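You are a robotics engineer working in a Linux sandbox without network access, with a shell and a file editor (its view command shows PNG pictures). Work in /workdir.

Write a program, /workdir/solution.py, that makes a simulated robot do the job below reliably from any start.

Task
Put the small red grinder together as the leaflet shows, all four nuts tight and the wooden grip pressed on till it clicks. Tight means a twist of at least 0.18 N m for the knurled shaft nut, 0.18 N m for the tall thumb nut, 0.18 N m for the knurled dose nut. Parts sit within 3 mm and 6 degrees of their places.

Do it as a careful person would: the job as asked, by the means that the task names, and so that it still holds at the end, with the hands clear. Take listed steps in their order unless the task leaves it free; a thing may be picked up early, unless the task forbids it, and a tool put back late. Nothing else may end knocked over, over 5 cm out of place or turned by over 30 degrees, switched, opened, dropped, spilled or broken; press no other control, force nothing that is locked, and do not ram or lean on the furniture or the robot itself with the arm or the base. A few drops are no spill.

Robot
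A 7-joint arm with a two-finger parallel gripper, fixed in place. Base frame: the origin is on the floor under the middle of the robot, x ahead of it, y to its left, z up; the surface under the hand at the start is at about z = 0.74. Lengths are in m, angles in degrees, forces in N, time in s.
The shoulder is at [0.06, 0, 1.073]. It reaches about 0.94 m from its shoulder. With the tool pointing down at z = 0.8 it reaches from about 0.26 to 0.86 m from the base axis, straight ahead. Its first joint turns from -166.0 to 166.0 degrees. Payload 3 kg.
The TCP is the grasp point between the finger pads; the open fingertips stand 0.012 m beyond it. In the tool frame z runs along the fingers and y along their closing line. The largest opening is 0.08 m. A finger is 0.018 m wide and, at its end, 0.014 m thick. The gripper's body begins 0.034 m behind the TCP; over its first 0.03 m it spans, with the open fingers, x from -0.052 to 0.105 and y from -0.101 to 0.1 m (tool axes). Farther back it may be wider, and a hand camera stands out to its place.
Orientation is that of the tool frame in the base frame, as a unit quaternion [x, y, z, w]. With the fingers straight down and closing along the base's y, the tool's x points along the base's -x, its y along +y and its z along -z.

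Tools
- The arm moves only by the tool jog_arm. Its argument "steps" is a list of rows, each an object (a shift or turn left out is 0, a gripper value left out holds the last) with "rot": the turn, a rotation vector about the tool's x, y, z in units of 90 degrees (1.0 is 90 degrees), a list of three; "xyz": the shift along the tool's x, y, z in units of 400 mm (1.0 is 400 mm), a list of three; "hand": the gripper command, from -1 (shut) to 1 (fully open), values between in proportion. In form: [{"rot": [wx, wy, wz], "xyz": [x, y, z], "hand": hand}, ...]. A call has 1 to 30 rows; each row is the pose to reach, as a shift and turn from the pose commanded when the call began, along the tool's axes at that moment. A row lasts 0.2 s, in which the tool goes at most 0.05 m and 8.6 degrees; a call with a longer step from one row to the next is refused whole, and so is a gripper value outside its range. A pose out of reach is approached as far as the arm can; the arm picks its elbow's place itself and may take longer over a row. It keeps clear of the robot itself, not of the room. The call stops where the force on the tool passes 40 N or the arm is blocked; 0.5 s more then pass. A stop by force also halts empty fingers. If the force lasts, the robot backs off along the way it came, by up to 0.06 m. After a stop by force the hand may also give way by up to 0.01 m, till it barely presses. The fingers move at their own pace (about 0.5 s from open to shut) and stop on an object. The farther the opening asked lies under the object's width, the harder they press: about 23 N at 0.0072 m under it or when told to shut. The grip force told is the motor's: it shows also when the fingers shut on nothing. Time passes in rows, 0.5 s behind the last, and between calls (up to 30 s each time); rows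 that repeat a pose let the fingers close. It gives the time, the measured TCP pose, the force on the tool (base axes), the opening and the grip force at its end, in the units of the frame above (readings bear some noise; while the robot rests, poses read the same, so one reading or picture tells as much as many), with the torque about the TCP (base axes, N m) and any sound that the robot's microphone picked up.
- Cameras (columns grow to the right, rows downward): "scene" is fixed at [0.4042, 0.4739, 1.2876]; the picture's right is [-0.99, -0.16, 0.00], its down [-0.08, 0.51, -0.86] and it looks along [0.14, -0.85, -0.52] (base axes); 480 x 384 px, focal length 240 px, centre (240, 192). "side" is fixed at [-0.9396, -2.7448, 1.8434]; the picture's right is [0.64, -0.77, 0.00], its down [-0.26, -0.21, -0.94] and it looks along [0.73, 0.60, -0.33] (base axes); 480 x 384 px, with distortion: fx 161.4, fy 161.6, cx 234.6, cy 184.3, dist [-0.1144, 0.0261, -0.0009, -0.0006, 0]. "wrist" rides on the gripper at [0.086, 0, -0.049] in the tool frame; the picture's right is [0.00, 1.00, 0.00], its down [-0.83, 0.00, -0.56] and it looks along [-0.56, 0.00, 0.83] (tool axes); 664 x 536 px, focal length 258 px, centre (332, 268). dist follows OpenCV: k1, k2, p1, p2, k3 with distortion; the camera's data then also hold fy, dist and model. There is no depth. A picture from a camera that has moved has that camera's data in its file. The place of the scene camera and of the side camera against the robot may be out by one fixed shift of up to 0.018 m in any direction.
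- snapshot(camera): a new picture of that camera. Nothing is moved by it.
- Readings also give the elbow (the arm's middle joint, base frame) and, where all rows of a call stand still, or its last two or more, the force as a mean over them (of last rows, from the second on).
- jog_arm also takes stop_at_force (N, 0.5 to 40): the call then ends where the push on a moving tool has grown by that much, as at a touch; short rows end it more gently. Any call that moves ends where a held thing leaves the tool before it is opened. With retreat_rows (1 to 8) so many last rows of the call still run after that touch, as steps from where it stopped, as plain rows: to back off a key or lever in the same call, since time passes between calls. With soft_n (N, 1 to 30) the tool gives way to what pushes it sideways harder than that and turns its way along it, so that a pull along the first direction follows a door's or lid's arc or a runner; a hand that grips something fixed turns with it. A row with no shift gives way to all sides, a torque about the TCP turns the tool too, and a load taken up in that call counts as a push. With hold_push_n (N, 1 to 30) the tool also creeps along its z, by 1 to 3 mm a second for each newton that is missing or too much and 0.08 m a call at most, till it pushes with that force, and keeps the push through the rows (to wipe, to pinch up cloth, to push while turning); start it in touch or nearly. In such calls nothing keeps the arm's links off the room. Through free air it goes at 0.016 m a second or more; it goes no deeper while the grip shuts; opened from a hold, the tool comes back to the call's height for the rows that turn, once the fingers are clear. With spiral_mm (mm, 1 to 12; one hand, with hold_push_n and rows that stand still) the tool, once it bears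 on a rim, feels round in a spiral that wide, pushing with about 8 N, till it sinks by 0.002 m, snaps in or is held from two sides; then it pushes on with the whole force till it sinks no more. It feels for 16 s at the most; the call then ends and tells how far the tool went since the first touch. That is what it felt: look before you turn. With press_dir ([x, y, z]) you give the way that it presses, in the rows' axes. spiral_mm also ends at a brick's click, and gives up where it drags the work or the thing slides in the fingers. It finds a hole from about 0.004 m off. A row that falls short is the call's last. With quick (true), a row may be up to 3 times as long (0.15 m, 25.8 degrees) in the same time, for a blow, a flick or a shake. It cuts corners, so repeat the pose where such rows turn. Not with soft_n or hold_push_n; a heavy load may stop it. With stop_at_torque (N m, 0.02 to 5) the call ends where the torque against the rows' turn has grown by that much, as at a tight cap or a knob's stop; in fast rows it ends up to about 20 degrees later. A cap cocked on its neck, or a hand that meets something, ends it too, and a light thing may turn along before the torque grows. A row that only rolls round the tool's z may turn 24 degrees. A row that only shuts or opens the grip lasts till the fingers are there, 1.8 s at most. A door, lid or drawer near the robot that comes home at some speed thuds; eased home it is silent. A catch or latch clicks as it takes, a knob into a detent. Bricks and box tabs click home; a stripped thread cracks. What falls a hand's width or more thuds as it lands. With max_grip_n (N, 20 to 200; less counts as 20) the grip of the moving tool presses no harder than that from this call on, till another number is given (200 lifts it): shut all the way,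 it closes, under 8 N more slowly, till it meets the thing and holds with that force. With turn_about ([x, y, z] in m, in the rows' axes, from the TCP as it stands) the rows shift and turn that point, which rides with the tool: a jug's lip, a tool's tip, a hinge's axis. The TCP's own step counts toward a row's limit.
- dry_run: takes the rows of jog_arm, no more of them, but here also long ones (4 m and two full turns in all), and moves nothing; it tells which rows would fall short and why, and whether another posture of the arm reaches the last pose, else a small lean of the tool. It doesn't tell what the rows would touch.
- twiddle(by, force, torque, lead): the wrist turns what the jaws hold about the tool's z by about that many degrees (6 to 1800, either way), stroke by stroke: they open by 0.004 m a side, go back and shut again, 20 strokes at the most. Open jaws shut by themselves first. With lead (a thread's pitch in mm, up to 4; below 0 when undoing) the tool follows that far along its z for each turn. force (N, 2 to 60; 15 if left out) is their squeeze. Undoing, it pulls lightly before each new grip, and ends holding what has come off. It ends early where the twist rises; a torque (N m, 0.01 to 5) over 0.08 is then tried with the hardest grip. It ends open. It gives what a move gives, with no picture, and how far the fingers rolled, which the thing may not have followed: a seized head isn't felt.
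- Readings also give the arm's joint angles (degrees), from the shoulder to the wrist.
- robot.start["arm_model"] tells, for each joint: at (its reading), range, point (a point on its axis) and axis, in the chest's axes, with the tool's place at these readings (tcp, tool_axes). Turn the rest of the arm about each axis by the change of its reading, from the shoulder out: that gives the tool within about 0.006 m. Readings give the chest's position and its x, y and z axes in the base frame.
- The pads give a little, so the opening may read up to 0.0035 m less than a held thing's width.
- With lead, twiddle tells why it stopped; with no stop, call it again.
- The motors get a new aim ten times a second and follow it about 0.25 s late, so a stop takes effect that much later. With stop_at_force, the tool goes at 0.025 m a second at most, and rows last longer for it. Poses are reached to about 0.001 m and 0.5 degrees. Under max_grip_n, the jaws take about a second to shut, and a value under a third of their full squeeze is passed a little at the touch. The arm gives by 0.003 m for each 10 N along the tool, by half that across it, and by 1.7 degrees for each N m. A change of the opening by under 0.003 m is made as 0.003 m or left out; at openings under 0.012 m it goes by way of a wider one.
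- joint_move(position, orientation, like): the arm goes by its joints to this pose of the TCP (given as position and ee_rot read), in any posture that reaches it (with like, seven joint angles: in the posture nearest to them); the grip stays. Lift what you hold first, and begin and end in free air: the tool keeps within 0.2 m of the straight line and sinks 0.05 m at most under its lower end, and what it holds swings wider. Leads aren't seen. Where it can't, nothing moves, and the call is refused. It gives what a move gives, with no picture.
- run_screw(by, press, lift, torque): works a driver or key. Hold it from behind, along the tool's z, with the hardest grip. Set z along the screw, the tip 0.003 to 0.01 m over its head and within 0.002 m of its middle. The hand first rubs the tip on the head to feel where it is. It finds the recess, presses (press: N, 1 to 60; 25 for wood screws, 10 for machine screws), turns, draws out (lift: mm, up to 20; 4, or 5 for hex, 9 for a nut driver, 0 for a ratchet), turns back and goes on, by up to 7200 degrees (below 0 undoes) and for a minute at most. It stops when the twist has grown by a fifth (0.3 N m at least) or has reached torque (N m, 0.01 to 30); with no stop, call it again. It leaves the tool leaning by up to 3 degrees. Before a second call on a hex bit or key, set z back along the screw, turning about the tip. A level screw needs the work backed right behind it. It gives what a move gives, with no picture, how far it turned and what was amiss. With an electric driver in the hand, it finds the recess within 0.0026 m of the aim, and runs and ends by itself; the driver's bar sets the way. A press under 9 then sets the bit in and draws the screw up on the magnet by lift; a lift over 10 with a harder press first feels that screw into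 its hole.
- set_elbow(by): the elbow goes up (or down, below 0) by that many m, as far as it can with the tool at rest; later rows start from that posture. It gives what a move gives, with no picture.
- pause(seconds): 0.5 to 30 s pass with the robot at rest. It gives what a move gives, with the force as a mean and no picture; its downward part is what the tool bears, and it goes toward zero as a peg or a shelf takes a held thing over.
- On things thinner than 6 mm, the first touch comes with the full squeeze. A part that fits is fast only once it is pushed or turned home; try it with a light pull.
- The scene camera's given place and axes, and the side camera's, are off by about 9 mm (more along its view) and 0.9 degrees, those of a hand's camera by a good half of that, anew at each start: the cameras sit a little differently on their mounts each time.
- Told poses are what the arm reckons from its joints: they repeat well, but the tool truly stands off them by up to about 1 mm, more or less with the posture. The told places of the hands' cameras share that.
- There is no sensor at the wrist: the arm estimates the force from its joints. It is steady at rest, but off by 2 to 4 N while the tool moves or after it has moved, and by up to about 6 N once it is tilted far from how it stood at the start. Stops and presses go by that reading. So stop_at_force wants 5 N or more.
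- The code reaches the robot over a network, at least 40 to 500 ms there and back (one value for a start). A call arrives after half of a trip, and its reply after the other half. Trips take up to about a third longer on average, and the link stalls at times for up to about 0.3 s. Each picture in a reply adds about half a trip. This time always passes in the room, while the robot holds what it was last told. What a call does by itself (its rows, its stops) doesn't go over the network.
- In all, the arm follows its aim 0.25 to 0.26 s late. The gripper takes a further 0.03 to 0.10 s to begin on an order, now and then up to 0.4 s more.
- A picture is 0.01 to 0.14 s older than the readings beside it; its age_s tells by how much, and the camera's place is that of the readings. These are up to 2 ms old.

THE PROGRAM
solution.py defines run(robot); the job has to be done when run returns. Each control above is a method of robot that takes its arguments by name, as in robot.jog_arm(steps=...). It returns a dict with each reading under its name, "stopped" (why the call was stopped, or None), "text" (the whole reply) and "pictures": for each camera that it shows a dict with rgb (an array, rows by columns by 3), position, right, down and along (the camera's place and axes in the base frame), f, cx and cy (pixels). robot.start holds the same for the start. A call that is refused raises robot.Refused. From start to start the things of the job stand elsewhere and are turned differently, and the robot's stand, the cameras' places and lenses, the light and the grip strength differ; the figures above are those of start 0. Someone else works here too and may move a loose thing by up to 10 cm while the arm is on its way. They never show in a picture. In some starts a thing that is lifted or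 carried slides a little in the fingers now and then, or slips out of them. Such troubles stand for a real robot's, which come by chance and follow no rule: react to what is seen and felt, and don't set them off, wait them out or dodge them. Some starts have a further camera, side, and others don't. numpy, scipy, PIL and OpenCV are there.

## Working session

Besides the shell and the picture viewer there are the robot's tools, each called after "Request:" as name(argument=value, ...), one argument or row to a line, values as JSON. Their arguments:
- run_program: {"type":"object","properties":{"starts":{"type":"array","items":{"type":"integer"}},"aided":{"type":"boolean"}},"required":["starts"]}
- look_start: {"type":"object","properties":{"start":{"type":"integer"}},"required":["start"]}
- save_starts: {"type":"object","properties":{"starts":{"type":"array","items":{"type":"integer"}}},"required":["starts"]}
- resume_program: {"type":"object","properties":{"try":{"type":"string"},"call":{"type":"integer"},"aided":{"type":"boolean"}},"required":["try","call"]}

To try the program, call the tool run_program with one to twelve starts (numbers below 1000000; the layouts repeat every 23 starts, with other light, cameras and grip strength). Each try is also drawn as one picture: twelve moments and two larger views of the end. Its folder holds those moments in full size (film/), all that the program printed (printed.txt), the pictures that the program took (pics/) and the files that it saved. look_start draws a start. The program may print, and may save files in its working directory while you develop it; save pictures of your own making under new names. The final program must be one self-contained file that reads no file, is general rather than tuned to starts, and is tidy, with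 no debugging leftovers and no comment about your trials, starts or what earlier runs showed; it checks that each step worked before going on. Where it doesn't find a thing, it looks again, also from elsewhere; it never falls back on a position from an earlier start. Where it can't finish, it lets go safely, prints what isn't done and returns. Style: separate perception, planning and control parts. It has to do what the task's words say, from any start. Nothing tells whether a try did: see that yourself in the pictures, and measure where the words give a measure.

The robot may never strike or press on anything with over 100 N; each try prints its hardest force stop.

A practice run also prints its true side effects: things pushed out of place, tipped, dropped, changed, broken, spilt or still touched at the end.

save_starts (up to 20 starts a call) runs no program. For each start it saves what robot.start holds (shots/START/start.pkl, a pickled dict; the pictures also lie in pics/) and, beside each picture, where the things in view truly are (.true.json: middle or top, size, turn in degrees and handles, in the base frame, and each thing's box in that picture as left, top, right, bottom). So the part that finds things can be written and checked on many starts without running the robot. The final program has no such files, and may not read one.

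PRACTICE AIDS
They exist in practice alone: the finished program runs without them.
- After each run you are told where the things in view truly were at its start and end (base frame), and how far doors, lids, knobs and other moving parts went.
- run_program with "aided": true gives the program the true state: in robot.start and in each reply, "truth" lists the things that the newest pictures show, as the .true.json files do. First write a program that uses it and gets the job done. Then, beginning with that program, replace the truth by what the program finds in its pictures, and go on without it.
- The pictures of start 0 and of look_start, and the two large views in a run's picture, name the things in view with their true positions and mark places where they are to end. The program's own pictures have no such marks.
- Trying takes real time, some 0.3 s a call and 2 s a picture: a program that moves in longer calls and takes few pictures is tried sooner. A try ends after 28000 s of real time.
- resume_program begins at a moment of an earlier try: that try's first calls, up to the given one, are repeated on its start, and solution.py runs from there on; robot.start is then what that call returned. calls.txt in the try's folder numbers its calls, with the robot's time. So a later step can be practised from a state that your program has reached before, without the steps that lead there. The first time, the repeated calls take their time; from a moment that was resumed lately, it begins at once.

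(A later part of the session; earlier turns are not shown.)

```bash
cd /workdir && cat src/f_plan.py
```

```text
def surface(shape, step):
    points = shape.skin(step)
    return np.float32(points[shape.distance(points) > -0.1 * step])


@functools.lru_cache(maxsize=None)
def finger_points(opening):
    return surface(Shape(*finger_blocks(opening, opening)), 4 * MM)


def placed(poses, points):
    """The points as each of the poses places them; x, y and z come first."""
    poses = np.float32(poses).transpose(1, 0, 2)[:3]
    return poses[..., :3] @ np.float32(points.T) + poses[..., 3:]


HAND_POINTS = surface(HAND, 11 * MM)
HAND_CORNERS = np.vstack([solid.hull() for solid in HAND.solids])
# Margins in mm, from the least that will do, and the cost of having none wider.
FINGER_MARGINS = ((1, 3.0), (2, 1.5), (3.5, 0.5), (6, 0.0))
HAND_MARGINS = ((3.5, 3.0), (7, 1.0), (13, 0.0))
PLAYS = ((6.5, 0.0), (4.5, 0.5), (2.8, 1.5))


class Relief:
    """The tops and undersides of things over a square of level cells."""

    def __init__(self, things, middle, reach, cell):
        self.low = np.float32(middle[:2]) - reach
        self.cell = cell
        self.size = int(2 * reach / cell)
        layers = np.full((2, self.size ** 2), -9, np.float32)
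        for thing in things:
            if (np.abs(thing.low + thing.high - 2 * middle) < thing.high - thing.low + 2 * reach)[:2].all():
                points = placed(thing.pose[None], thing.shape.skin(1.3 * cell))[:, 0]
                for layer, sign in zip(layers, (1, -1)):
                    np.maximum.at(layer, self.cells(points), sign * points[2])
        layers = layers.reshape(2, self.size, self.size)
        layers[:, [0, -1]] = layers[:, :, [0, -1]] = -9
        self.layers = [cv2.morphologyEx(layer, cv2.MORPH_CLOSE, np.ones((3, 3))) for layer in layers]
        self.grown = {}

    def cells(self, points):
        row, column = (np.clip((points[axis] - self.low[axis]) / self.cell, 0, self.size - 1).astype(np.int32)
                       for axis in (0, 1))
        return row * self.size + column

    def layer(self, index, margin):
        """The tops (0) or the negated undersides (1), grown by a margin in mm."""
        if (index, margin) not in self.grown:
            grow = cv2.dilate if margin > 0 else cv2.erode
            disc = cv2.getStructuringElement(cv2.MORPH_ELLIPSE, (2 * round(abs(margin) * MM / self.cell) + 1,) * 2)
            layer = grow(self.layers[index], disc) + np.float32(margin * MM)
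            layer[[0, -1]] = layer[:, [0, -1]] = -9
            self.grown[index, margin] = layer.ravel()
        return self.grown[index, margin]

    def crowding(self, points, margins, way=()):
        """The cost, for each set of points, of leaving by the corners of a way and then straight up."""
        costs = np.zeros(points.shape[1])
        stops = [np.zeros(3)] + [start + share * (end - start) for start, end in zip([np.zeros(3), *way], way)
                                 for share in (0.1, 0.25, 0.5, 0.75, 1)]
        for stop in stops:
            moved = points + np.float32(np.atleast_2d(stop)).T[..., None]
            cells, here = self.cells(moved), np.full(len(costs), np.inf)
            for margin, cost in margins:
                clear = moved[2] > self.layer(0, margin)[cells]
                if stop is not stops[-1]:
                    clear |= -moved[2] > self.layer(1, margin)[cells]
                here[clear.all(axis=1)] = cost
            costs = np.maximum(costs, here)
        return costs

    def clears(self, points, margin, way=()):
        return self.crowding(points, [(margin, 0.0)], way) == 0

    def covers(self, points):
        """Whether something hangs or lies over any of the points."""
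        undersides = -self.layer(1, -1.5)[self.cells(points)]
        return ((undersides > points[2] + 4 * MM) & (undersides < 8)).any()


class Room:
    """What the arm has to keep clear of: things, and a level floor."""

    def __init__(self, things, floor=TABLE):
        self.things = list(things)
        self.floor = floor
        self.reliefs = {}

    def without(self, thing):
        return Room([other for other in self.things if other is not thing], self.floor)

    def whole(self):
        return Relief(self.things, np.zeros(3), 1.2, 4 * MM)

    def about(self, point):
        key = tuple(np.round(point[:2] / 0.05))
        if key not in self.reliefs:
            self.reliefs[key] = Relief(self.things, np.r_[key, 0] * 0.05, 0.26, MM)
        return self.reliefs[key]

    def heights(self, points):
        return points[2].min(axis=-1) - self.floor

    def crowding(self, balls):
        """The cost, for each set of the arm's balls, of being so near to things."""
        gaps = balls[..., 2].min(axis=1) - self.floor
        for thing in self.things:
            near = ((balls > thing.low - 80 * MM) & (balls < thing.high + 80 * MM)).all(axis=2)
            if near.any():
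                np.minimum.at(gaps, np.nonzero(near)[0], thing.shape.distance(apply(inverse(thing.pose), balls[near])))
        return np.where(gaps > 51 * MM, 6 * np.maximum(0, (78 * MM - gaps) / (27 * MM)) ** 2, np.inf)


class Grasps:
    """Poses of the tool in a thing's frame. A row holds one grasp and those that the thing's symmetry makes of it."""

    def __init__(self, kind, grasps):
        poses, self.widths, self.costs = map(np.array, zip(*grasps))
        count = kind.folds or 36
        turns = np.array([frame(rotation=turn(Z * 2 * np.pi * index / count)) for index in range(count)])
        self.poses = turns @ poses[:, None]


@functools.lru_cache(maxsize=None)
def all_grasps(kind):
    """Every pinch across the thing's axis, with the tool leaning any way about the fingers' closing line."""
    leans = np.r_[0:45:5, 45:141 if kind.rolls else 61:7.5] * DEG
    grasps = []
    for hold, lean in itertools.product(kind.holds, np.r_[leans, -leans[1:]]):
        rotation = turn(Y * lean) @ np.diag([-1.0, 1, -1])
        lowest = hold.floor + 1.8 * MM + 8.6 * MM * np.cos(lean) + 9 * MM * abs(np.sin(lean))
        yaws = np.arange(0, 360 / kind.folds, 360 / hold.turns) * DEG if kind.folds else [0.0]
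        for (rank, height), place, back in itertools.product(
                enumerate(np.unique(np.maximum(hold.heights, lowest))), hold.places, hold.backs if lean else [0]):
            pose = frame(np.r_[place, height] + back * np.sign(lean) * X - PAD_MIDDLE * rotation[:, 2], rotation)
            line = apply(inverse(pose), np.r_[place, 0] + np.linspace(*hold.span, 100)[:, None] * Z)
            contact = np.mean(np.abs(line[:, ::2] - [0, PAD_MIDDLE]).max(axis=1) < 8.5 * MM) * np.ptp(hold.span)
            cost = hold.cost + 0.4 * rank + back / (6 * MM) + 2 * max(0.0, 1 - contact / (9 * MM))
            for yaw in yaws if contact > 4 * MM else ():
                turned = frame(rotation=turn(Z * yaw)) @ pose
                if kind.shape.distance(apply(turned, finger_points(hold.width + 2 * MM))).min() > 0.2 * MM:
                    grasps.append((turned, hold.width, cost))
    return Grasps(kind, grasps)


@functools.lru_cache(maxsize=None)
def slanting_grasps(kind):
    """Pinches of a lying thing by its ends or corners: good enough to shift it, but not to fit it."""
    skin, grasps = kind.shape.skin(MM), []
    skin = skin[np.abs(skin[:, 0]) < 3 * MM]
    for slant, height, lean, back in itertools.product(
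            np.arange(-70, 71, 10) * DEG, np.linspace(0.2, 0.8, 5) * kind.shape.high[2],
            np.arange(-40, 41, 10) * DEG, np.array([0, 3.5]) * MM):
        flat = turn(X * slant) @ np.array([-Y, Z, -X]).T
        strip = (skin - height * Z) @ flat
        strip = strip[np.abs(strip[:, 0]) < 9 * MM]
        ends = np.array([strip[side * strip[:, 1] > (side * strip[:, 1]).max() - 0.4 * MM].mean(axis=0) for side in (-1, 1)])
        width, skew = round(np.ptp(strip[:, 1]) / (2 * MM)) * 2 * MM, np.abs(ends[:, 0]).max()
        if skew < 5.5 * MM:
            pose = frame(height * Z + flat @ [0, ends[:, 1].mean(), -back], flat @ turn(Y * lean)) @ frame(-PAD_MIDDLE * Z)
            if kind.shape.distance(apply(pose, finger_points(width + 4 * MM))).min() > 0.2 * MM:
                grasps.append((pose, width, (skew + back) / (3 * MM)))
    return Grasps(kind, grasps)


class Access(NamedTuple):
    """How the hand gets at a thing: its way out when open, and its way out when it holds the thing."""
    cost: float
    thing: Thing
    grasp: np.ndarray
    joints: np.ndarray
    width: float
    opening: float
    open_way: tuple
    held_way: tuple


class Site:
    """The ways to get at a thing at one pose among others, worked out as they are asked for.

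    For a place where the thing is to be put, held_way says how it gets there.
    """

    def __init__(self, chain, others, thing, grasps, held_way=None, cost=0.0):
        self.chain = chain
        self.others = others
        self.thing = thing
        self.grasps = grasps
        self.held_way = held_way
        self.tools = thing.pose @ grasps.poses
        lean = np.arccos(np.clip(-self.tools[..., 2, 2], -1, 1))
        lowest = self.tools[..., 2, 3] + (self.tools[..., 2, :3] @ HAND_CORNERS.T).min(axis=-1) - others.floor
        self.costs = np.where(lean < 75 * DEG, cost + (lean / (30 * DEG)) ** 2, np.inf)
        self.costs += np.where(lowest > 3.5 * MM, np.maximum(0, 1 - lowest / (10 * MM)), np.inf)
        self.accesses = {}

    def own(self):
        return Relief([self.thing], self.thing.middle, self.thing.shape.span + 20 * MM, MM)

    def lifts(self):
        """The ways by which the thing itself can leave its place, and their costs."""
        if self.held_way is not None:
            return [(self.held_way, 0.0)]
        points = placed(self.thing.pose[None], self.thing.shape.skin(2 * MM))
        near, rise = self.others.about(self.thing.middle), 4 * MM * Z
        ways = [(rise, rise + 45 * MM * level(angle)) for angle in np.arange(0, 360, 30) * DEG]
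        return [((), 0.0)] * (not near.covers(points)) + [(way, 1.5) for way in ways if near.clears(points, -1.5, way)[0]]

    def best(self, rows):
        """For each row of grasps, the cheapest access or None."""
        fresh = [row for row in rows if row not in self.accesses]
        self.accesses.update(dict.fromkeys(fresh))
        for width in np.unique(self.grasps.widths[fresh]):
            wanted = np.isin(np.arange(len(self.costs)), fresh) & (self.grasps.widths == width)
            chosen = np.argwhere(np.isfinite(self.costs) & wanted[:, None])
            for (row, _), access in zip(chosen, self.assess(tuple(chosen.T), width) if len(chosen) else ()):
                if access.cost < (self.accesses[row].cost if self.accesses[row] else np.inf):
                    self.accesses[row] = access
        return [self.accesses[row] for row in rows]

    def assess(self, chosen, width):
        tools, near = self.tools[chosen], self.others.about(self.thing.middle)
        hand, shut = placed(tools, HAND_POINTS), placed(tools, finger_points(width))
        costs, openings, backed = np.full(len(tools), np.inf), np.zeros(len(tools)), np.zeros(len(tools), bool)
        back = -60 * MM * tools[:, :3, 2]
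        for slanting in (False, True):
            rest = np.flatnonzero((costs > 2) & (tools[:, 2, 2] > -0.98) if slanting else costs > 0)
            way = (back[rest],) if slanting else ()
            extra = slanting + near.crowding(hand[:, rest], HAND_MARGINS, way)
            extra[~self.own.clears(hand[:, rest], HAND_MARGINS[0][0], way)] = np.inf
            for play, cost in PLAYS:
                opening = max(width + 2 * play * MM, 13 * MM)
                live = extra + cost < costs[rest]
                index, live_way = rest[live], tuple(corner[live] for corner in way)
                fingers = placed(tools[index], finger_points(opening))
                total = extra[live] + cost + near.crowding(fingers, FINGER_MARGINS, live_way)
                better = (total < costs[index]) & self.own.clears(fingers, 1, live_way) & (self.others.heights(fingers) > MM)
                costs[index[better]], openings[index[better]], backed[index[better]] = total[better], opening, slanting
        lift = np.full(len(tools), -1)
        for number, (way, cost) in enumerate(self.lifts):
            rest = np.flatnonzero(np.isfinite(costs) & (lift < 0))
            extra = 0.5 * near.crowding(shut[:, rest], FINGER_MARGINS, way) + cost
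            good = np.isfinite(extra) & near.clears(hand[:, rest], HAND_MARGINS[0][0], way)
            costs[rest[good]] += extra[good]
            lift[rest[good]] = number
        costs[lift < 0] = np.inf
        joints, live = np.zeros((len(tools), 7)), lift >= 0
        if live.any():
            joints[live], slack = self.chain.solve(tools[live])
            costs[live] += (self.costs[chosen][live] + self.chain.strain(joints[live], slack)
                            + self.others.crowding(self.chain.links(joints[live])))
            for corner in (self.held_way or ())[-2:]:
                costs[live] += self.chain.strain(*self.chain.solve(frame(corner) @ tools[live], joints[live])) / 2
        return [Access(costs[index], self.thing, grasp, joints[index], width, openings[index],
                       (back[index],) if backed[index] else (), self.lifts[lift[index]][0] if live[index] else ())
                for index, grasp in enumerate(self.grasps.poses[chosen])]


class Transfer(NamedTuple):
    cost: float
    pick: Access
    place: Access


def pair(picks, places, limit=np.inf):
    """The cheapest way to take a thing from one of the picks to one of the places without letting go."""
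    costs, best = picks[0].grasps.costs, None
    for pick, place in itertools.product(picks, places) if picks[0].lifts else ():
        bounds = costs + pick.costs.min(axis=1) + place.costs.min(axis=1)
        order = np.argsort(bounds)
        for rows in np.array_split(order, 1 + pick.costs.size // 150):
            rows = rows[bounds[rows] < limit]
            if not len(rows):
                break
            rows = [row for row, first in zip(rows, pick.best(rows))
                    if first and costs[row] + first.cost + place.costs[row].min() < limit]
            for row, first, last in zip(rows, pick.best(rows), place.best(rows)):
                if last and costs[row] + first.cost + last.cost < limit:
                    best = Transfer(costs[row] + first.cost + last.cost, first, last)
                    limit = best.cost
    return best


def raised(tool, height):
    """The tool's pose lifted, if need be, till the fingertips are at that height."""
    return shifted(tool, max(0.0, height - apply(tool, finger_points(30 * MM))[:, 2].min()) * Z)


def gaze(target, distance, azimuth, lean):
    """A camera that looks at the target, leaning from straight down toward the azimuth."""
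    rotation = turn(Z * azimuth) @ turn(-Y * lean) @ np.array([Y, X, -Z])
    return frame(target - distance * rotation[:, 2], rotation)


class Planner:
    """Chooses grasps, places to look from and ways between them."""

    def __init__(self, chain):
        self.chain = chain
        self.shunned = []

    def seats(self, others, step, body, grasps):
        """The sites at which a step's part may be let go: on its seat or, where that is too tight, just above."""
        return [Site(self.chain, others, Thing(step.kind, shifted(step.landing(body), drop * Z)), grasps,
                     tuple(body[:3, :3] @ corner for corner in way), drop / (2.5 * MM))
                for drop in step.drops for way in step.ways]

    def spare_spot(self, others, thing):
        """The spot on the table that is farthest from other things and still in easy reach."""
        relief, body = Room(others.things + [thing]).whole, next(other for other in others.things if other.kind is BODY)
        spots = apply(body.pose, np.mgrid[-140:200:4, -500:501:4, 0:1].reshape(3, -1).T * MM)
        free, lofty = (cv2.distanceTransform(np.uint8(relief.layers[0] < top), cv2.DIST_L2, 5).ravel()[relief.cells(spots.T)]
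                       * relief.cell for top in (0, TABLE + 40 * MM))
        reach = np.linalg.norm((spots - self.chain.shoulder)[:, :2], axis=1)
        merits = (np.minimum(free, thing.shape.span + max(0.06, 2 * thing.shape.high[2])) + 0.4 * np.minimum(lofty, 0.15)
                  - 30 * (reach - 0.55) ** 4 - 0.02 * np.linalg.norm(spots - thing.middle, axis=1))
        return spots[merits.argmax()]

    def spare_places(self, others, thing, grasps):
        """Sites on a spare spot, with the thing turned every way in which it can rest."""
        spot = self.spare_spot(others, thing)
        rests = [(0, 0.0), (90, 0.0), (102, 0.5), (115, 1.5)] if thing.kind.rolls else [(0, 0.0)]
        return [Site(self.chain, others, Thing(thing.kind, frame(spot, turn(Z * yaw * DEG)) @ thing.kind.resting(tilt)),
                     grasps, (), cost)
                for tilt, cost in rests for yaw in (range(0, 360, 45) if tilt or thing.kind.folds else [0])]

    def picks(self, others, thing, grasps):
        """The sites at which the thing can be picked up. Grasps like those that have failed there cost more."""
        sites = [Site(self.chain, others, version, grasps) for version in thing.versions()]
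        for site, tool in itertools.product(sites, self.shunned):
            if np.linalg.norm(tool[:3, 3] - thing.middle) < thing.shape.span + 10 * MM:
                site.costs += 3 * np.exp(-((site.tools - tool)[..., :3, :3] ** 2).sum(axis=(2, 3)) / 0.4)
        return sites

    def placing(self, sites):
        """The best access at any of the sites, for a thing that is already held."""
        return min(filter(None, (site.best([0])[0] for site in sites)), key=lambda access: access.cost, default=None)

    def transfer(self, room, thing, step, body):
        """The next move that brings the thing to the step's seat, and whether it ends there.

        If it cannot go there at once, it is put down elsewhere to be gripped anew, or a neighbour is put aside.
        """
        others, grasps = room.without(thing), all_grasps(thing.kind)
        picks, seats = self.picks(others, thing, grasps), self.seats(others, step, body, grasps)
        direct = pair(picks, seats)
        if direct and direct.cost < 11:
            return direct, True
        move = self.freeing(room, thing) or self.detour(others, picks, seats, direct.cost + 3 if direct else np.inf)
        if not move and not direct and thing.lying:
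            move = self.aside(room, thing, slanting_grasps(thing.kind))
        return (move, False) if move else (direct, True)

    def detour(self, others, picks, seats, limit):
        """The best move to a spare place from which the thing can go on to its seat."""
        best, thing, grasps = None, picks[0].thing, picks[0].grasps
        for place in self.spare_places(others, thing, grasps):
            first = pair(picks, [place], limit)
            if first:
                settled = Thing(thing.kind, thing.kind.settled(place.thing.pose))
                second = pair(self.picks(others, settled, grasps), seats, min(limit - first.cost, 11))
                if second:
                    best, limit = first, 0.85 * (first.cost + second.cost)
        return best

    def aside(self, room, thing, grasps, limit=np.inf):
        others = room.without(thing)
        return pair(self.picks(others, thing, grasps), self.spare_places(others, thing, grasps), limit)

    def freeing(self, room, thing):
        """A move that takes away a loose neighbour that is in the way."""
        points, effort = thing.points(), self.effort(room.things, thing, 12)
        gaps = {other: other.shape.distance(apply(inverse(other.pose), points)).min() - (other.high[2] - TABLE)
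                for other in room.things if other.loose and other is not thing}
        near = [other for other in sorted(gaps, key=gaps.get) if gaps[other] < 0.05]
        for gone in [[other] for other in near] + [near] * (len(near) > 1):
            if self.effort([other for other in room.things if other not in gone], thing, 12) < effort - 2:
                for other in gone:
                    move = self.aside(room, other, all_grasps(other.kind), 12)
                    if move:
                        return move
        return None

    def effort(self, things, thing, limit):
        """The least cost of getting at the thing among the others, up to a limit."""
        sites = self.picks(Room(things).without(thing), thing, all_grasps(thing.kind))
        there_and_back = pair(sites, sites, 2 * limit)
        return there_and_back.pick.cost if there_and_back else limit

    def walled_in(self, room, thing, earlier, body):
        """Whether the parts of the earlier steps, once fitted, will be in the arm's way to the thing."""
        fixed = [other for other in room.things if not other.loose]
        later = self.effort(fixed + [Thing(step.kind, body @ step.seat) for step in earlier], thing, 12)
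        return later > 4 and later > self.effort(fixed, thing, 12) + 1.5

    def vantage(self, room, joints, mount, points, distance, earlier=(), leans=(34, 22, 46, 10, 58)):
        """A tool pose and posture from which the camera sees the points, from another side than the earlier views."""
        target = points.mean(axis=0)
        choices = list(itertools.product((1, 1.2, 1.45, 1.8), range(len(leans)), np.arange(0, 360, 20) * DEG))
        cameras = np.array([gaze(target, scale * distance, azimuth, leans[rank] * DEG) for scale, rank, azimuth in choices])
        tools = cameras @ inverse(mount.true)
        postures, slack = self.chain.solve(tools)
        moving = placed(tools, np.vstack([HAND_POINTS, finger_points(0.08)]))
        costs = (np.array([3 * (scale - 1) + 0.25 * rank for scale, rank, _ in choices])
                 + self.chain.strain(postures, slack) + 0.2 * np.abs(postures - joints).max(axis=1)
                 + 3 * room.crowding(self.chain.links(postures)))
        costs[~room.whole.clears(moving, 24) | (moving[2].min(axis=1) < max(room.floor, TABLE + 0.1) + 20 * MM)] = np.inf
        for view in earlier:
            angle = np.arccos(np.clip(cameras[:, :3, 2] @ unit(target - view.camera[:3, 3]), -1, 1))
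            costs += 4 * np.maximum(0, 1 - angle / (55 * DEG))
        screens = [(thing.shape, thing.pose) for thing in room.things if thing.high[2] > points[:, 2].min() + 20 * MM]
        best, limit = None, np.inf
        for index in np.argsort(costs):
            if costs[index] >= limit:
                break
            cost = costs[index] + 6 * screened(points, cameras[index, :3, 3], screens).mean()
            if cost < limit:
                best, limit = (tools[index], postures[index]), cost - 0.2
        return best

    def stance(self, room, strokes, opening):
        """Of some strokes (lists of tool poses), the one with the most room and ease, with its first posture."""
        tools = np.vstack(strokes)
        postures, slack = self.chain.solve(tools)
        near = room.about(tools[0, :3, 3])
        costs = (self.chain.strain(postures, slack) + room.crowding(self.chain.links(postures))
                 + near.crowding(placed(tools, HAND_POINTS), HAND_MARGINS)
                 + near.crowding(placed(tools, finger_points(opening)), FINGER_MARGINS)).reshape(len(strokes), -1).sum(axis=1)
        if costs.min() == np.inf:
            return None
        return strokes[costs.argmin()], postures[costs.argmin() * len(strokes[0])]

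    def swing(self, room, first, last, moving, margin, lowest):
        """The tool's poses as the joints go from one posture to another; None if things or a least height are in the way."""
        postures = np.linspace(first, last, 2 + int(np.abs(last - first).max() / (1.5 * DEG)))
        arc = self.chain.forward(postures)[0]
        points = placed(arc, moving)
        free = points[2].min() > lowest and room.whole.clears(points, margin).all()
        return arc if free and room.crowding(self.chain.links(postures)).max() < 1.5 + 30 / margin ** 2 else None

    def climb(self, room, tool, joints, height, moving):
        """The poses by which the tool gets up to a height, and the posture there.

        It rises straight as far as that is easy for the arm, and then at a slant toward easier reach.
        """
        rise = max(0.0, height - tool[2, 3])
        straight = np.array([shifted(tool, share * rise * Z) for share in np.linspace(0, 1, 2 + int(rise / 0.025))])
        postures, slack = self.chain.solve(straight, joints)
        easy = (slack > np.clip(slack[0] - DEG, 0, 6 * DEG)) & (postures[:, 3] < 158 * DEG)
        top = np.argmin(np.r_[easy[1:], False])
        if top == len(straight) - 1:
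            return straight[top:], postures[top]
        outward = (tool[:3, 3] - self.chain.shoulder) * [1, 1, 0]
        easier = heading(outward) + np.pi * (np.linalg.norm(outward) > 0.5)
        further, ends = self.chain.solve(np.array([
            shifted(straight[-1], shift * level(easier + side * DEG))
            for shift in (0.03, 0.06, 0.1, 0.16, 0.24) for side in (0, 30, -30, 60, -60)]), postures[top])
        for posture in further[self.chain.ease(further, ends) > 6 * DEG]:
            arc = self.swing(room, postures[top], posture, moving, 4, room.floor)
            if arc is not None:
                return np.vstack([straight[top:top + 1], arc[1:]]), posture
        top = np.argmin(np.r_[slack[1:] >= 0, False])
        return straight[top:top + 1], postures[top]

    def route(self, room, start, joints, goal, goal_joints, carried):
        """Legs of tool poses from start to goal: up, across as the joints swing, and down.

        carried are the points of the fingers and of what they hold, in the tool's frame. On the way
        across they stay above all that is loose, since it may have been moved.
        """
        moving = np.vstack([HAND_POINTS, carried])
        lowest = max(room.floor, TABLE + 0.1) + 15 * MM
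        for height in np.arange(min(start[2, 3], goal[2, 3]), TABLE + 0.6, 0.02):
            if all(placed(tool[None], moving)[2].min() + max(0.0, height - tool[2, 3]) > lowest for tool in (start, goal)):
                rising, first = self.climb(room, start, joints, height, moving)
                sinking, last = self.climb(room, goal, goal_joints, height, moving)
                arc = self.swing(room, first, last, moving, 16, lowest)
                if arc is not None:
                    return [rising[:1], np.vstack([rising[1:], arc[1:-1], sinking[::-1]]), goal[None]]
        return None
```

```bash
cd /workdir && cat src/h_hand.py src/i_job.py
```

```text
class Worker:
    """Moves about the table, looks at things, picks them up and puts them down."""

    def __init__(self, robot):
        self.arm = Arm(robot)
        self.planner = Planner(self.arm.chain)
        self.bench = None
        self.load = None
        self.grasp = None
        self.given_up = []
        self.first_view = View(robot.start["pictures"]["wrist"], self.arm.pose, self.arm.opening, self.arm.mount)
        azimuths = heading(self.arm.pose[:3, 3]) + np.radians([0, 40, -40, -80, 80])
        self.lookouts = itertools.cycle([None] + [reach * level(azimuth) + (TABLE + 0.1) * Z
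                                                  for reach in (0.62, 0.5, 0.75) for azimuth in azimuths])

    @property
    def room(self):
        """Till the table has been surveyed, the hand stays above all that may stand on it."""
        if self.bench and self.bench.surveyed:
            return Room(self.bench.things)
        return Room(self.bench.things if self.bench else [], TABLE + 0.27)

    # Moving

    def travel(self, goal, joints):
        """Goes to a pose by a free way. Near things it rises and sinks by feel."""
        arm, room, carried = self.arm, self.room, finger_points(round(self.arm.opening, 3))
        if self.load:
            carried = np.vstack([carried, apply(self.load.pose, self.load.shape.skin(6 * MM))])
        legs = (self.planner.route(room, arm.aim, arm.joints, goal, joints, carried)
                or self.planner.route(room, arm.aim, arm.chain.solve(arm.aim[None])[0][0], goal, joints, carried))
        if legs is None:
            self.leave((), min(arm.aim[2, 3] + 0.08, TABLE + 0.35))
            raise Setback("there is no free way")
        ends = placed(np.array([arm.aim, goal]), np.vstack([HAND_POINTS, carried]))
        hemmed_in, tight = ~room.whole.clears(ends, 10) | [False, ends[2, 1].min() < TABLE + 0.1]
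        arrived = (not hemmed_in or arm.feel(legs[0][0], 12, 5 * MM)) and arm.follow(legs[:2])
        self.check_load()
        if arrived:
            arm.raise_elbow(joints)
        if arrived and apart(arm.aim, goal)[0] > 1.5 * MM:
            arrived = arm.feel(goal, 8, 5 * MM) if tight else arm.follow(legs[2:])
            self.check_load()
        if not arrived or apart(arm.pose, goal)[0] > 6 * MM:
            raise Setback("the arm was stopped on its way")

    def unwind(self):
        """If the shoulder has swung round, sets it right, high above everything."""
        if self.arm.flipped:
            self.upright(0.5 * level(heading(self.arm.pose[:3, 3])) + (TABLE + 0.42) * Z, self.arm.opening, 0)
            self.arm.take_posture(self.arm.chain.solve(self.arm.pose[None])[0][0])

    def check_load(self):
        if self.load and abs(self.arm.opening - self.load.opening) > min(5 * MM, self.load.opening / 2):
            raise Setback(f"the {self.load.kind.name} has slipped")

    def leave(self, way, height):
        """Draws the tool out by the corners of a way, then up till the fingers are so high."""
        start = self.arm.aim
        for corner in way:
            self.arm.feel(shifted(start, corner), 12)
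        self.arm.feel(raised(self.arm.aim, height), 12)

    # Looking

    def views(self, points, distance, count=1, earlier=(), **wishes):
        """Pictures of the points from so many sides."""
        views = []
        for _ in range(count):
            stance = self.planner.vantage(self.room, self.arm.joints, self.arm.mount, points, distance,
                                          [*earlier, *views], **wishes)
            if stance:
                self.travel(*stance)
                views.append(self.arm.look())
        return views

    def explore(self):
        """Finds the grinder, calibrates the camera on it and surveys the table; tells whether the grinder was seen."""
        self.bench, self.arm.mount.error = None, np.eye(4)
        lookout = next(self.lookouts)
        views = [self.first_view] if lookout is None else self.views(lookout[None], 0.4)
        body = find_body(views[0]) if views else None
        if body is None:
            return False
        bench = self.bench = Bench(body)
        views = self.views(apply(body, np.array([[45, 0, 190]]) * MM), 0.2, 5)
        if bench.calibrate(views) < 0.5:
            raise Setback("the grinder does not show clearly")
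        views += self.survey()
        bench.things += find_easels(bench.body.pose, views) + [Thing(NEXT_TABLE, bench.body.pose)]
        bench.search(views, 0.5)
        bench.search(views, 0.3)
        bench.surveyed = True
        return True

    def survey(self, distance=0.38, earlier=(), leans=(22, 34, 10, 46)):
        patch = np.array(list(itertools.product((-60, 0, 60), (-80, 0, 80), [5])))
        places = ([(180, y, 0) for y in range(-450, 451, 225)] + [(-50, y, 0) for y in (420, 180)]
                  + [(-150, 0, 0)] + [(-50, y, 0) for y in (-180, -420)])
        return [view for place in places for view in
                self.views(apply(self.bench.body.pose, (patch + place) * MM), distance, 1, earlier, leans=leans)]

    def seek(self, about=None):
        """Looks for whatever is missing: near a point, then all over the table, then once more from other sides."""
        bench = self.bench
        if bench.missing and about is not None:
            patch = about * [1, 1, 0] + np.array([0.08 * level(angle) + (TABLE + 0.01) * Z for angle in range(6)])
            bench.search(self.views(patch, 0.3, 3), 0.5, about)
        for distance, leans in ((0.3, (22, 34, 10, 46)), (0.3, (46, 34, 58, 22))):
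            if any(kind not in self.given_up for kind in bench.missing):
                views = self.survey(distance, leans=leans)
                bench.search(views, 0.5)
                bench.search(views, 0.3)
        self.given_up = list(bench.missing)

    def examine(self, points, distance, count):
        """Has a close look at a place on the table, and at the loose things around it."""
        views = self.views(points, distance, count)
        if not self.bench.review(views, points.mean(axis=0)):
            self.seek(points.mean(axis=0))
            raise Setback("something is not where it was")
        return views

    # Handling

    def pick(self, access, views):
        """Grips a thing that the views show and lifts it a little."""
        arm, planned = self.arm, access.thing
        thing = min(self.bench.loose(planned.kind), key=lambda other: np.linalg.norm(other.middle - planned.middle))
        name, back, clear = thing.kind.name, (0, *access.open_way)[-1], thing.high[2] + 25 * MM
        arm.spread(access.opening)
        self.travel(raised(shifted(planned.pose @ access.grasp, back), clear), access.joints)
        view = arm.look()
        there = self.bench.confirm(thing, [view]) is not False and self.bench.confirm(thing, views + [view])
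        pose = min((version.pose for version in thing.versions()), key=lambda pose: apart(pose, planned.pose)[1])
        if not there or np.greater(apart(pose, planned.pose), (3 * MM, 8 * DEG)).any():
            raise Setback(f"the {name} is not where it was")
        tool = pose @ access.grasp
        arm.follow([[raised(shifted(tool, back), clear - 8 * MM)]])
        try:
            if not all(arm.feel(shifted(tool, corner), step=3 * MM) for corner in (*access.open_way, 0)):
                raise Setback(f"something is in the way to the {name}")
            if arm.reading["stopped"]:
                arm.follow([[shifted(arm.aim, 0.7 * MM * Z)]])
            arm.spread(0)
            if not max(access.width - 4.5 * MM, 0.7 * MM) < arm.opening < access.width + 2.5 * MM:
                raise Setback(f"the fingers did not close well on the {name}")
            view = arm.look()
            miss = apply(inverse(tool), view.tool[:3, 3]) * [1, 0, 1]
            self.load, self.grasp = Load(thing.kind, frame(-miss) @ inverse(access.grasp), view), access.grasp
        except Setback:
            self.planner.shunned.append(tool)
            arm.spread(access.opening)
            self.leave(access.open_way, clear)
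            raise
        self.bench.things.remove(thing)
        start = arm.aim
        for corner in (*access.held_way, (0, *access.held_way)[-1] + 25 * MM * Z):
            arm.feel(shifted(start, corner), 12)
            self.check_load()

    def replan(self, sites):
        """The best access for the load as it now sits in the fingers; sites gives the places for some grasps."""
        self.grasp = inverse(self.load.pose)
        access = self.planner.placing(sites(Grasps(self.load.kind, [(self.grasp, self.load.opening + MM, 0.0)])))
        if access is None:
            raise Setback(f"the {self.load.kind.name} cannot be placed as it is held")
        return access

    def bring(self, access, height, sites):
        """Carries the load till its foot is at that height over its place, and looks how it sits in the fingers.

        Gives the access, chosen anew if the load has slid, the tool's pose at the place, and the view.
        """
        for _ in range(5):
            place = access.thing.pose @ access.grasp @ inverse(self.grasp)
            hover = shifted(place, (0, *access.held_way)[-1])
            self.travel(shifted(hover, max(12 * MM, height - hover[2, 3]) * Z) @ inverse(self.load.pose), access.joints)
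            view = self.arm.look()
            if self.load.track(view) < 0.28:
                raise Setback(f"the {self.load.kind.name} has shifted in the fingers")
            if np.less(apart(self.load.pose, inverse(self.grasp)), (2.5 * MM, 3 * DEG)).all():
                return access, place @ inverse(self.load.pose), view
            access = self.replan(sites)
        raise Setback(f"the {self.load.kind.name} keeps sliding in the fingers")

    def release(self, access, thing):
        self.arm.spread(access.opening)
        self.load = None
        self.bench.things.append(thing)
        self.leave(access.open_way, thing.high[2] + 20 * MM)

    def spare_places(self, grasps):
        return self.planner.spare_places(self.room, Thing(self.load.kind, self.arm.pose @ self.load.pose), grasps)

    def set_down(self, access):
        """Puts the load on the table."""
        access, tool, _ = self.bring(access, access.thing.pose[2, 3] + 25 * MM, self.spare_places)
        self.arm.feel(shifted(tool, -2 * MM * Z), 5, 2 * MM)
        self.check_load()
        self.release(access, Thing(self.load.kind, self.load.kind.settled(access.thing.pose), loose=True))

    def shift(self, move):
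        """Moves a loose thing to a spare place, once that is seen to be still free."""
        self.examine(move.place.thing.points(), 0.28, 1)
        thing = move.pick.thing
        self.pick(move.pick, self.examine(thing.points(), 0.17 + thing.shape.span, 2))
        self.set_down(move.place)

    def recover(self):
        """After a setback: frees the hand, and finds again what it held."""
        if self.load and self.arm.opening > 0.7 * MM:
            try:
                self.load.opening = self.arm.opening
                self.set_down(self.replan(self.spare_places))
            except Setback as setback:
                print(setback)
                self.put_down_blindly()
        if self.load:
            self.bench.missing.append(self.load.kind)
            self.load = None
            self.seek(self.arm.pose[:3, 3])

    def put_down_blindly(self):
        """Lowers whatever is in the fingers onto a spare spot till it touches, and lets go."""
        arm = self.arm
        if self.load and arm.opening > 0.7 * MM:
            spot = self.planner.spare_spot(self.room, Thing(self.load.kind, arm.pose @ self.load.pose))
            tool = self.upright(spot + 15 * MM * Z, arm.opening, 2 * self.load.shape.span)
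            arm.feel(tool, 5, 2 * MM)
            arm.spread(arm.opening + 14 * MM)
            self.leave((), TABLE + 0.12)

    def upright(self, point, opening, above):
        """Goes so far above a point with the tool pointing down; gives the tool's pose at the point."""
        strokes = [[frame(point, turn(Z * yaw * DEG) @ np.diag([-1.0, 1, -1]))] for yaw in range(0, 360, 15)]
        (tool,), joints = self.stance(self.room, strokes, opening)
        self.travel(shifted(tool, above * Z), joints)
        return tool

    def stance(self, room, strokes, opening):
        stance = self.planner.stance(room, strokes, opening)
        if stance is None:
            raise Setback("there is no room for the hand")
        return stance


class Fitter(Worker):
    """Does the job: fits the parts one by one, and checks each."""

    def __init__(self, robot):
        super().__init__(robot)
        self.tried = set()

    def insert(self, step, access):
        """Lowers the load onto its seat and lets go; gives the part."""
        arm, bench, body = self.arm, self.bench, self.bench.body.pose
        entry = (body @ step.seat)[2, 3] + step.entry
        for _ in range(3):
            access, tool, view = self.bring(access, entry + 12 * MM,
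                                            lambda grasps: self.planner.seats(self.room, step, body, grasps))
            tool = bench.sighted_body([view], [(self.load.shape, view.tool @ self.load.pose)]) @ inverse(body) @ tool
            depth, dropped = entry - access.thing.pose[2, 3], access.thing.pose[2, 3] > step.landing(body)[2, 3] + MM
            corners = [shifted(tool, corner) for corner in access.held_way[::-1]]
            arm.follow([[shifted((corners + [tool])[0], (depth + 4 * MM) * Z)]])
            goal = shifted(tool, (0 if dropped else -1.5 * MM) * Z)
            passed = list(itertools.takewhile(lambda pose: arm.feel(pose, step=2 * MM), corners + [goal]))
            self.check_load()
            if arm.pose[2, 3] - tool[2, 3] > 2.5 * MM and not corners:
                arm.search_hole(8)
                self.check_load()
                arm.feel(frame(np.r_[arm.aim[:2, 3], goal[2, 3]], goal[:3, :3]), step=2 * MM)
            if arm.pose[2, 3] - tool[2, 3] < max(2.5 * MM, depth - 12 * MM) and np.linalg.norm((arm.pose - tool)[:2, 3]) < 6 * MM:
                part = Thing(step.kind, step.landing(body))
                self.release(access, part)
                return part
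            for pose in passed[::-1]:
                arm.feel(pose, 12)
        self.planner.shunned.append(tool)
        raise Setback(f"the {step.kind.name} does not go in")

    def sits(self, part, step, finished):
        """Looks whether the part is in its place on the grinder. If it is not, it counts as loose or lost.

        A part that spins freely is set straight only once.
        """
        bench, aligned = self.bench, step.keyed or step not in self.tried
        pose = bench.body.pose @ step.seat if finished else step.landing(bench.body.pose)
        self.tried.add(step)
        part.move(pose)
        views = []
        for count in (2, 1):
            views += self.views(part.points(), 0.13 + part.shape.span, count, views, leans=(46, 34, 58, 22))
            part.move(pose)
            shows = bench.inspect(part, views, step.entry)
            if shows and step.takes(part.pose, pose, finished, aligned):
                part.move(part.pose if step.finish == "push" and not finished else pose)
                return True
        part.loose = True
        if not shows:
            bench.things.remove(part)
            bench.missing.append(part.kind)
            self.seek(pose[:3, 3])
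        return False

    def screw(self, step, nut):
        """Runs a nut down its thread; tells whether it came to be tight."""
        arm, opening = self.arm, 2 * nut.shape.high[0] + 12 * MM
        arm.spread(opening)
        tool = self.upright(nut.pose[:3, 3] + (nut.shape.high[2] + 3.5 * MM) * Z, opening, 25 * MM)
        tight, lowest = False, tool[2, 3] - (nut.pose[2, 3] - (self.bench.body.pose @ step.seat)[2, 3]) - 2 * MM
        if arm.feel(tool):
            for _ in range(5):
                if not tight and arm.pose[2, 3] > lowest:
                    tight = arm.twiddle(1800)
        self.leave((), nut.high[2] + 20 * MM)
        return tight

    def press(self, step, part):
        """Presses a part home with the shut fingers; tells whether it has clicked."""
        arm, top = self.arm, (self.bench.body.pose @ step.seat)[2, 3] + part.shape.high[2]
        arm.spread(0)
        tool = self.upright(np.r_[part.pose[:2, 3], top + 26 * MM], 0, 15 * MM)
        arm.feel(shifted(tool, -15 * MM * Z), step=2 * MM)
        goal = shifted(tool, -25 * MM * Z)
        arm.follow([[goal]], apart(arm.aim, goal)[0] / 29, stop_at_force=30)
        self.leave((), part.high[2] + 20 * MM)
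        return bool(arm.sounds)

    def push(self, step, part):
        """Pushes the tray to the end of its rails with the shut fingers; tells whether it got there."""
        arm, body = self.arm, self.bench.body.pose
        strokes, run_up = [], apart(part.pose, body @ step.seat)[0] + 9 * MM
        for place, roll, leans in itertools.product((0, -20, 20), (0, -15, 15, -28, 28), ((0, 10), (0, 18), (10, 25))):
            corner = body @ step.seat @ frame((part.shape.high[0], place * MM, 10 * MM))
            strokes.append([corner @ frame(short * X, turn(X * roll * DEG) @ turn(Y * lean * DEG) @ turn(X * np.pi))
                            @ frame((9 * MM, 0, -12 * MM)) for short, lean in zip((run_up, 0), leans)])
        (start, end), joints = self.stance(self.room.without(part), strokes, 0)
        arm.spread(0)
        self.travel(shifted(start, 25 * MM * Z), joints)
        if arm.feel(start):
            arm.feel(shifted(end, -8 * MM * body[:3, 0]), 8, 2 * MM)
        home = apart(arm.pose, end)[0] < 6 * MM
        self.leave([12 * MM * body[:3, 0]], part.high[2] + 20 * MM)
        return home

    def attempt(self, step):
        """One go at a step, or at making it possible; tells whether the step is done."""
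        bench, body = self.bench, self.bench.body.pose
        if not bench.loose(step.kind):
            self.seek()
        if not bench.loose(step.kind):
            raise Setback(f"the {step.kind.name} is not to be seen")
        thing = min(bench.loose(step.kind), key=lambda thing: self.planner.effort(bench.things, thing, 12))
        views = self.examine(thing.points(), 0.17 + thing.shape.span, 2)
        move, direct = self.planner.transfer(self.room, thing, step, body)
        if move is None:
            raise Setback(f"the hand cannot get at the {step.kind.name}")
        if not direct:
            self.shift(move)
            return False
        self.pick(move.pick, views)
        self.arm.sounds.clear()
        part = self.insert(step, move.place)
        if not self.sits(part, step, not step.finish):
            raise Setback(f"the {step.kind.name} does not sit right")
        if step.finish:
            done = any(getattr(self, step.finish)(step, part) for _ in range(3))
            if not (self.sits(part, step, True) and done):
                part.loose = True
                raise Setback(f"the {step.kind.name} is not home")
        bench.fitted[step] = part
        return True

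    def persist(self, task, tries):
        """Repeats a task till it tells that it is done, recovering from each setback."""
        for _ in range(tries):
            try:
                self.recover()
                self.unwind()
                if task():
                    return True
            except Setback as setback:
                print(setback)
        return False

    def fit(self, step):
        return self.persist(lambda: self.attempt(step), 12)

    def fetch_early(self):
        """Puts aside a part that could not be reached later, over the parts before it; tells whether none is left."""
        self.seek()
        for index, step in enumerate(STEPS):
            for thing in self.bench.loose(step.kind):
                if self.planner.walled_in(self.room, thing, STEPS[:index], self.bench.body.pose):
                    move = self.planner.aside(self.room, thing, all_grasps(thing.kind))
                    if move:
                        self.shift(move)
                        return False
        return True

    def still_sits(self, step):
        """Looks at a fitted part once more, and fits it anew if it has been disturbed."""
        part = self.bench.fitted.get(step)
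        if part and not self.sits(part, step, True):
            del self.bench.fitted[step]
        return step in self.bench.fitted or self.attempt(step)

    def assemble(self):
        """Gives the steps that are not done."""
        if not self.persist(self.explore, 20):
            return STEPS
        self.persist(self.fetch_early, 6)
        if all(self.fit(step) for step in STEPS):
            for step in STEPS:
                if step.kind in OUTERMOST:
                    self.persist(functools.partial(self.still_sits, step), 4)
        self.persist(lambda: True, 3)
        return [step for step in STEPS if step not in self.bench.fitted]


def run(robot):
    for step in Fitter(robot).assemble():
        print(f"not done: the {step.kind.name} is not fitted")
```

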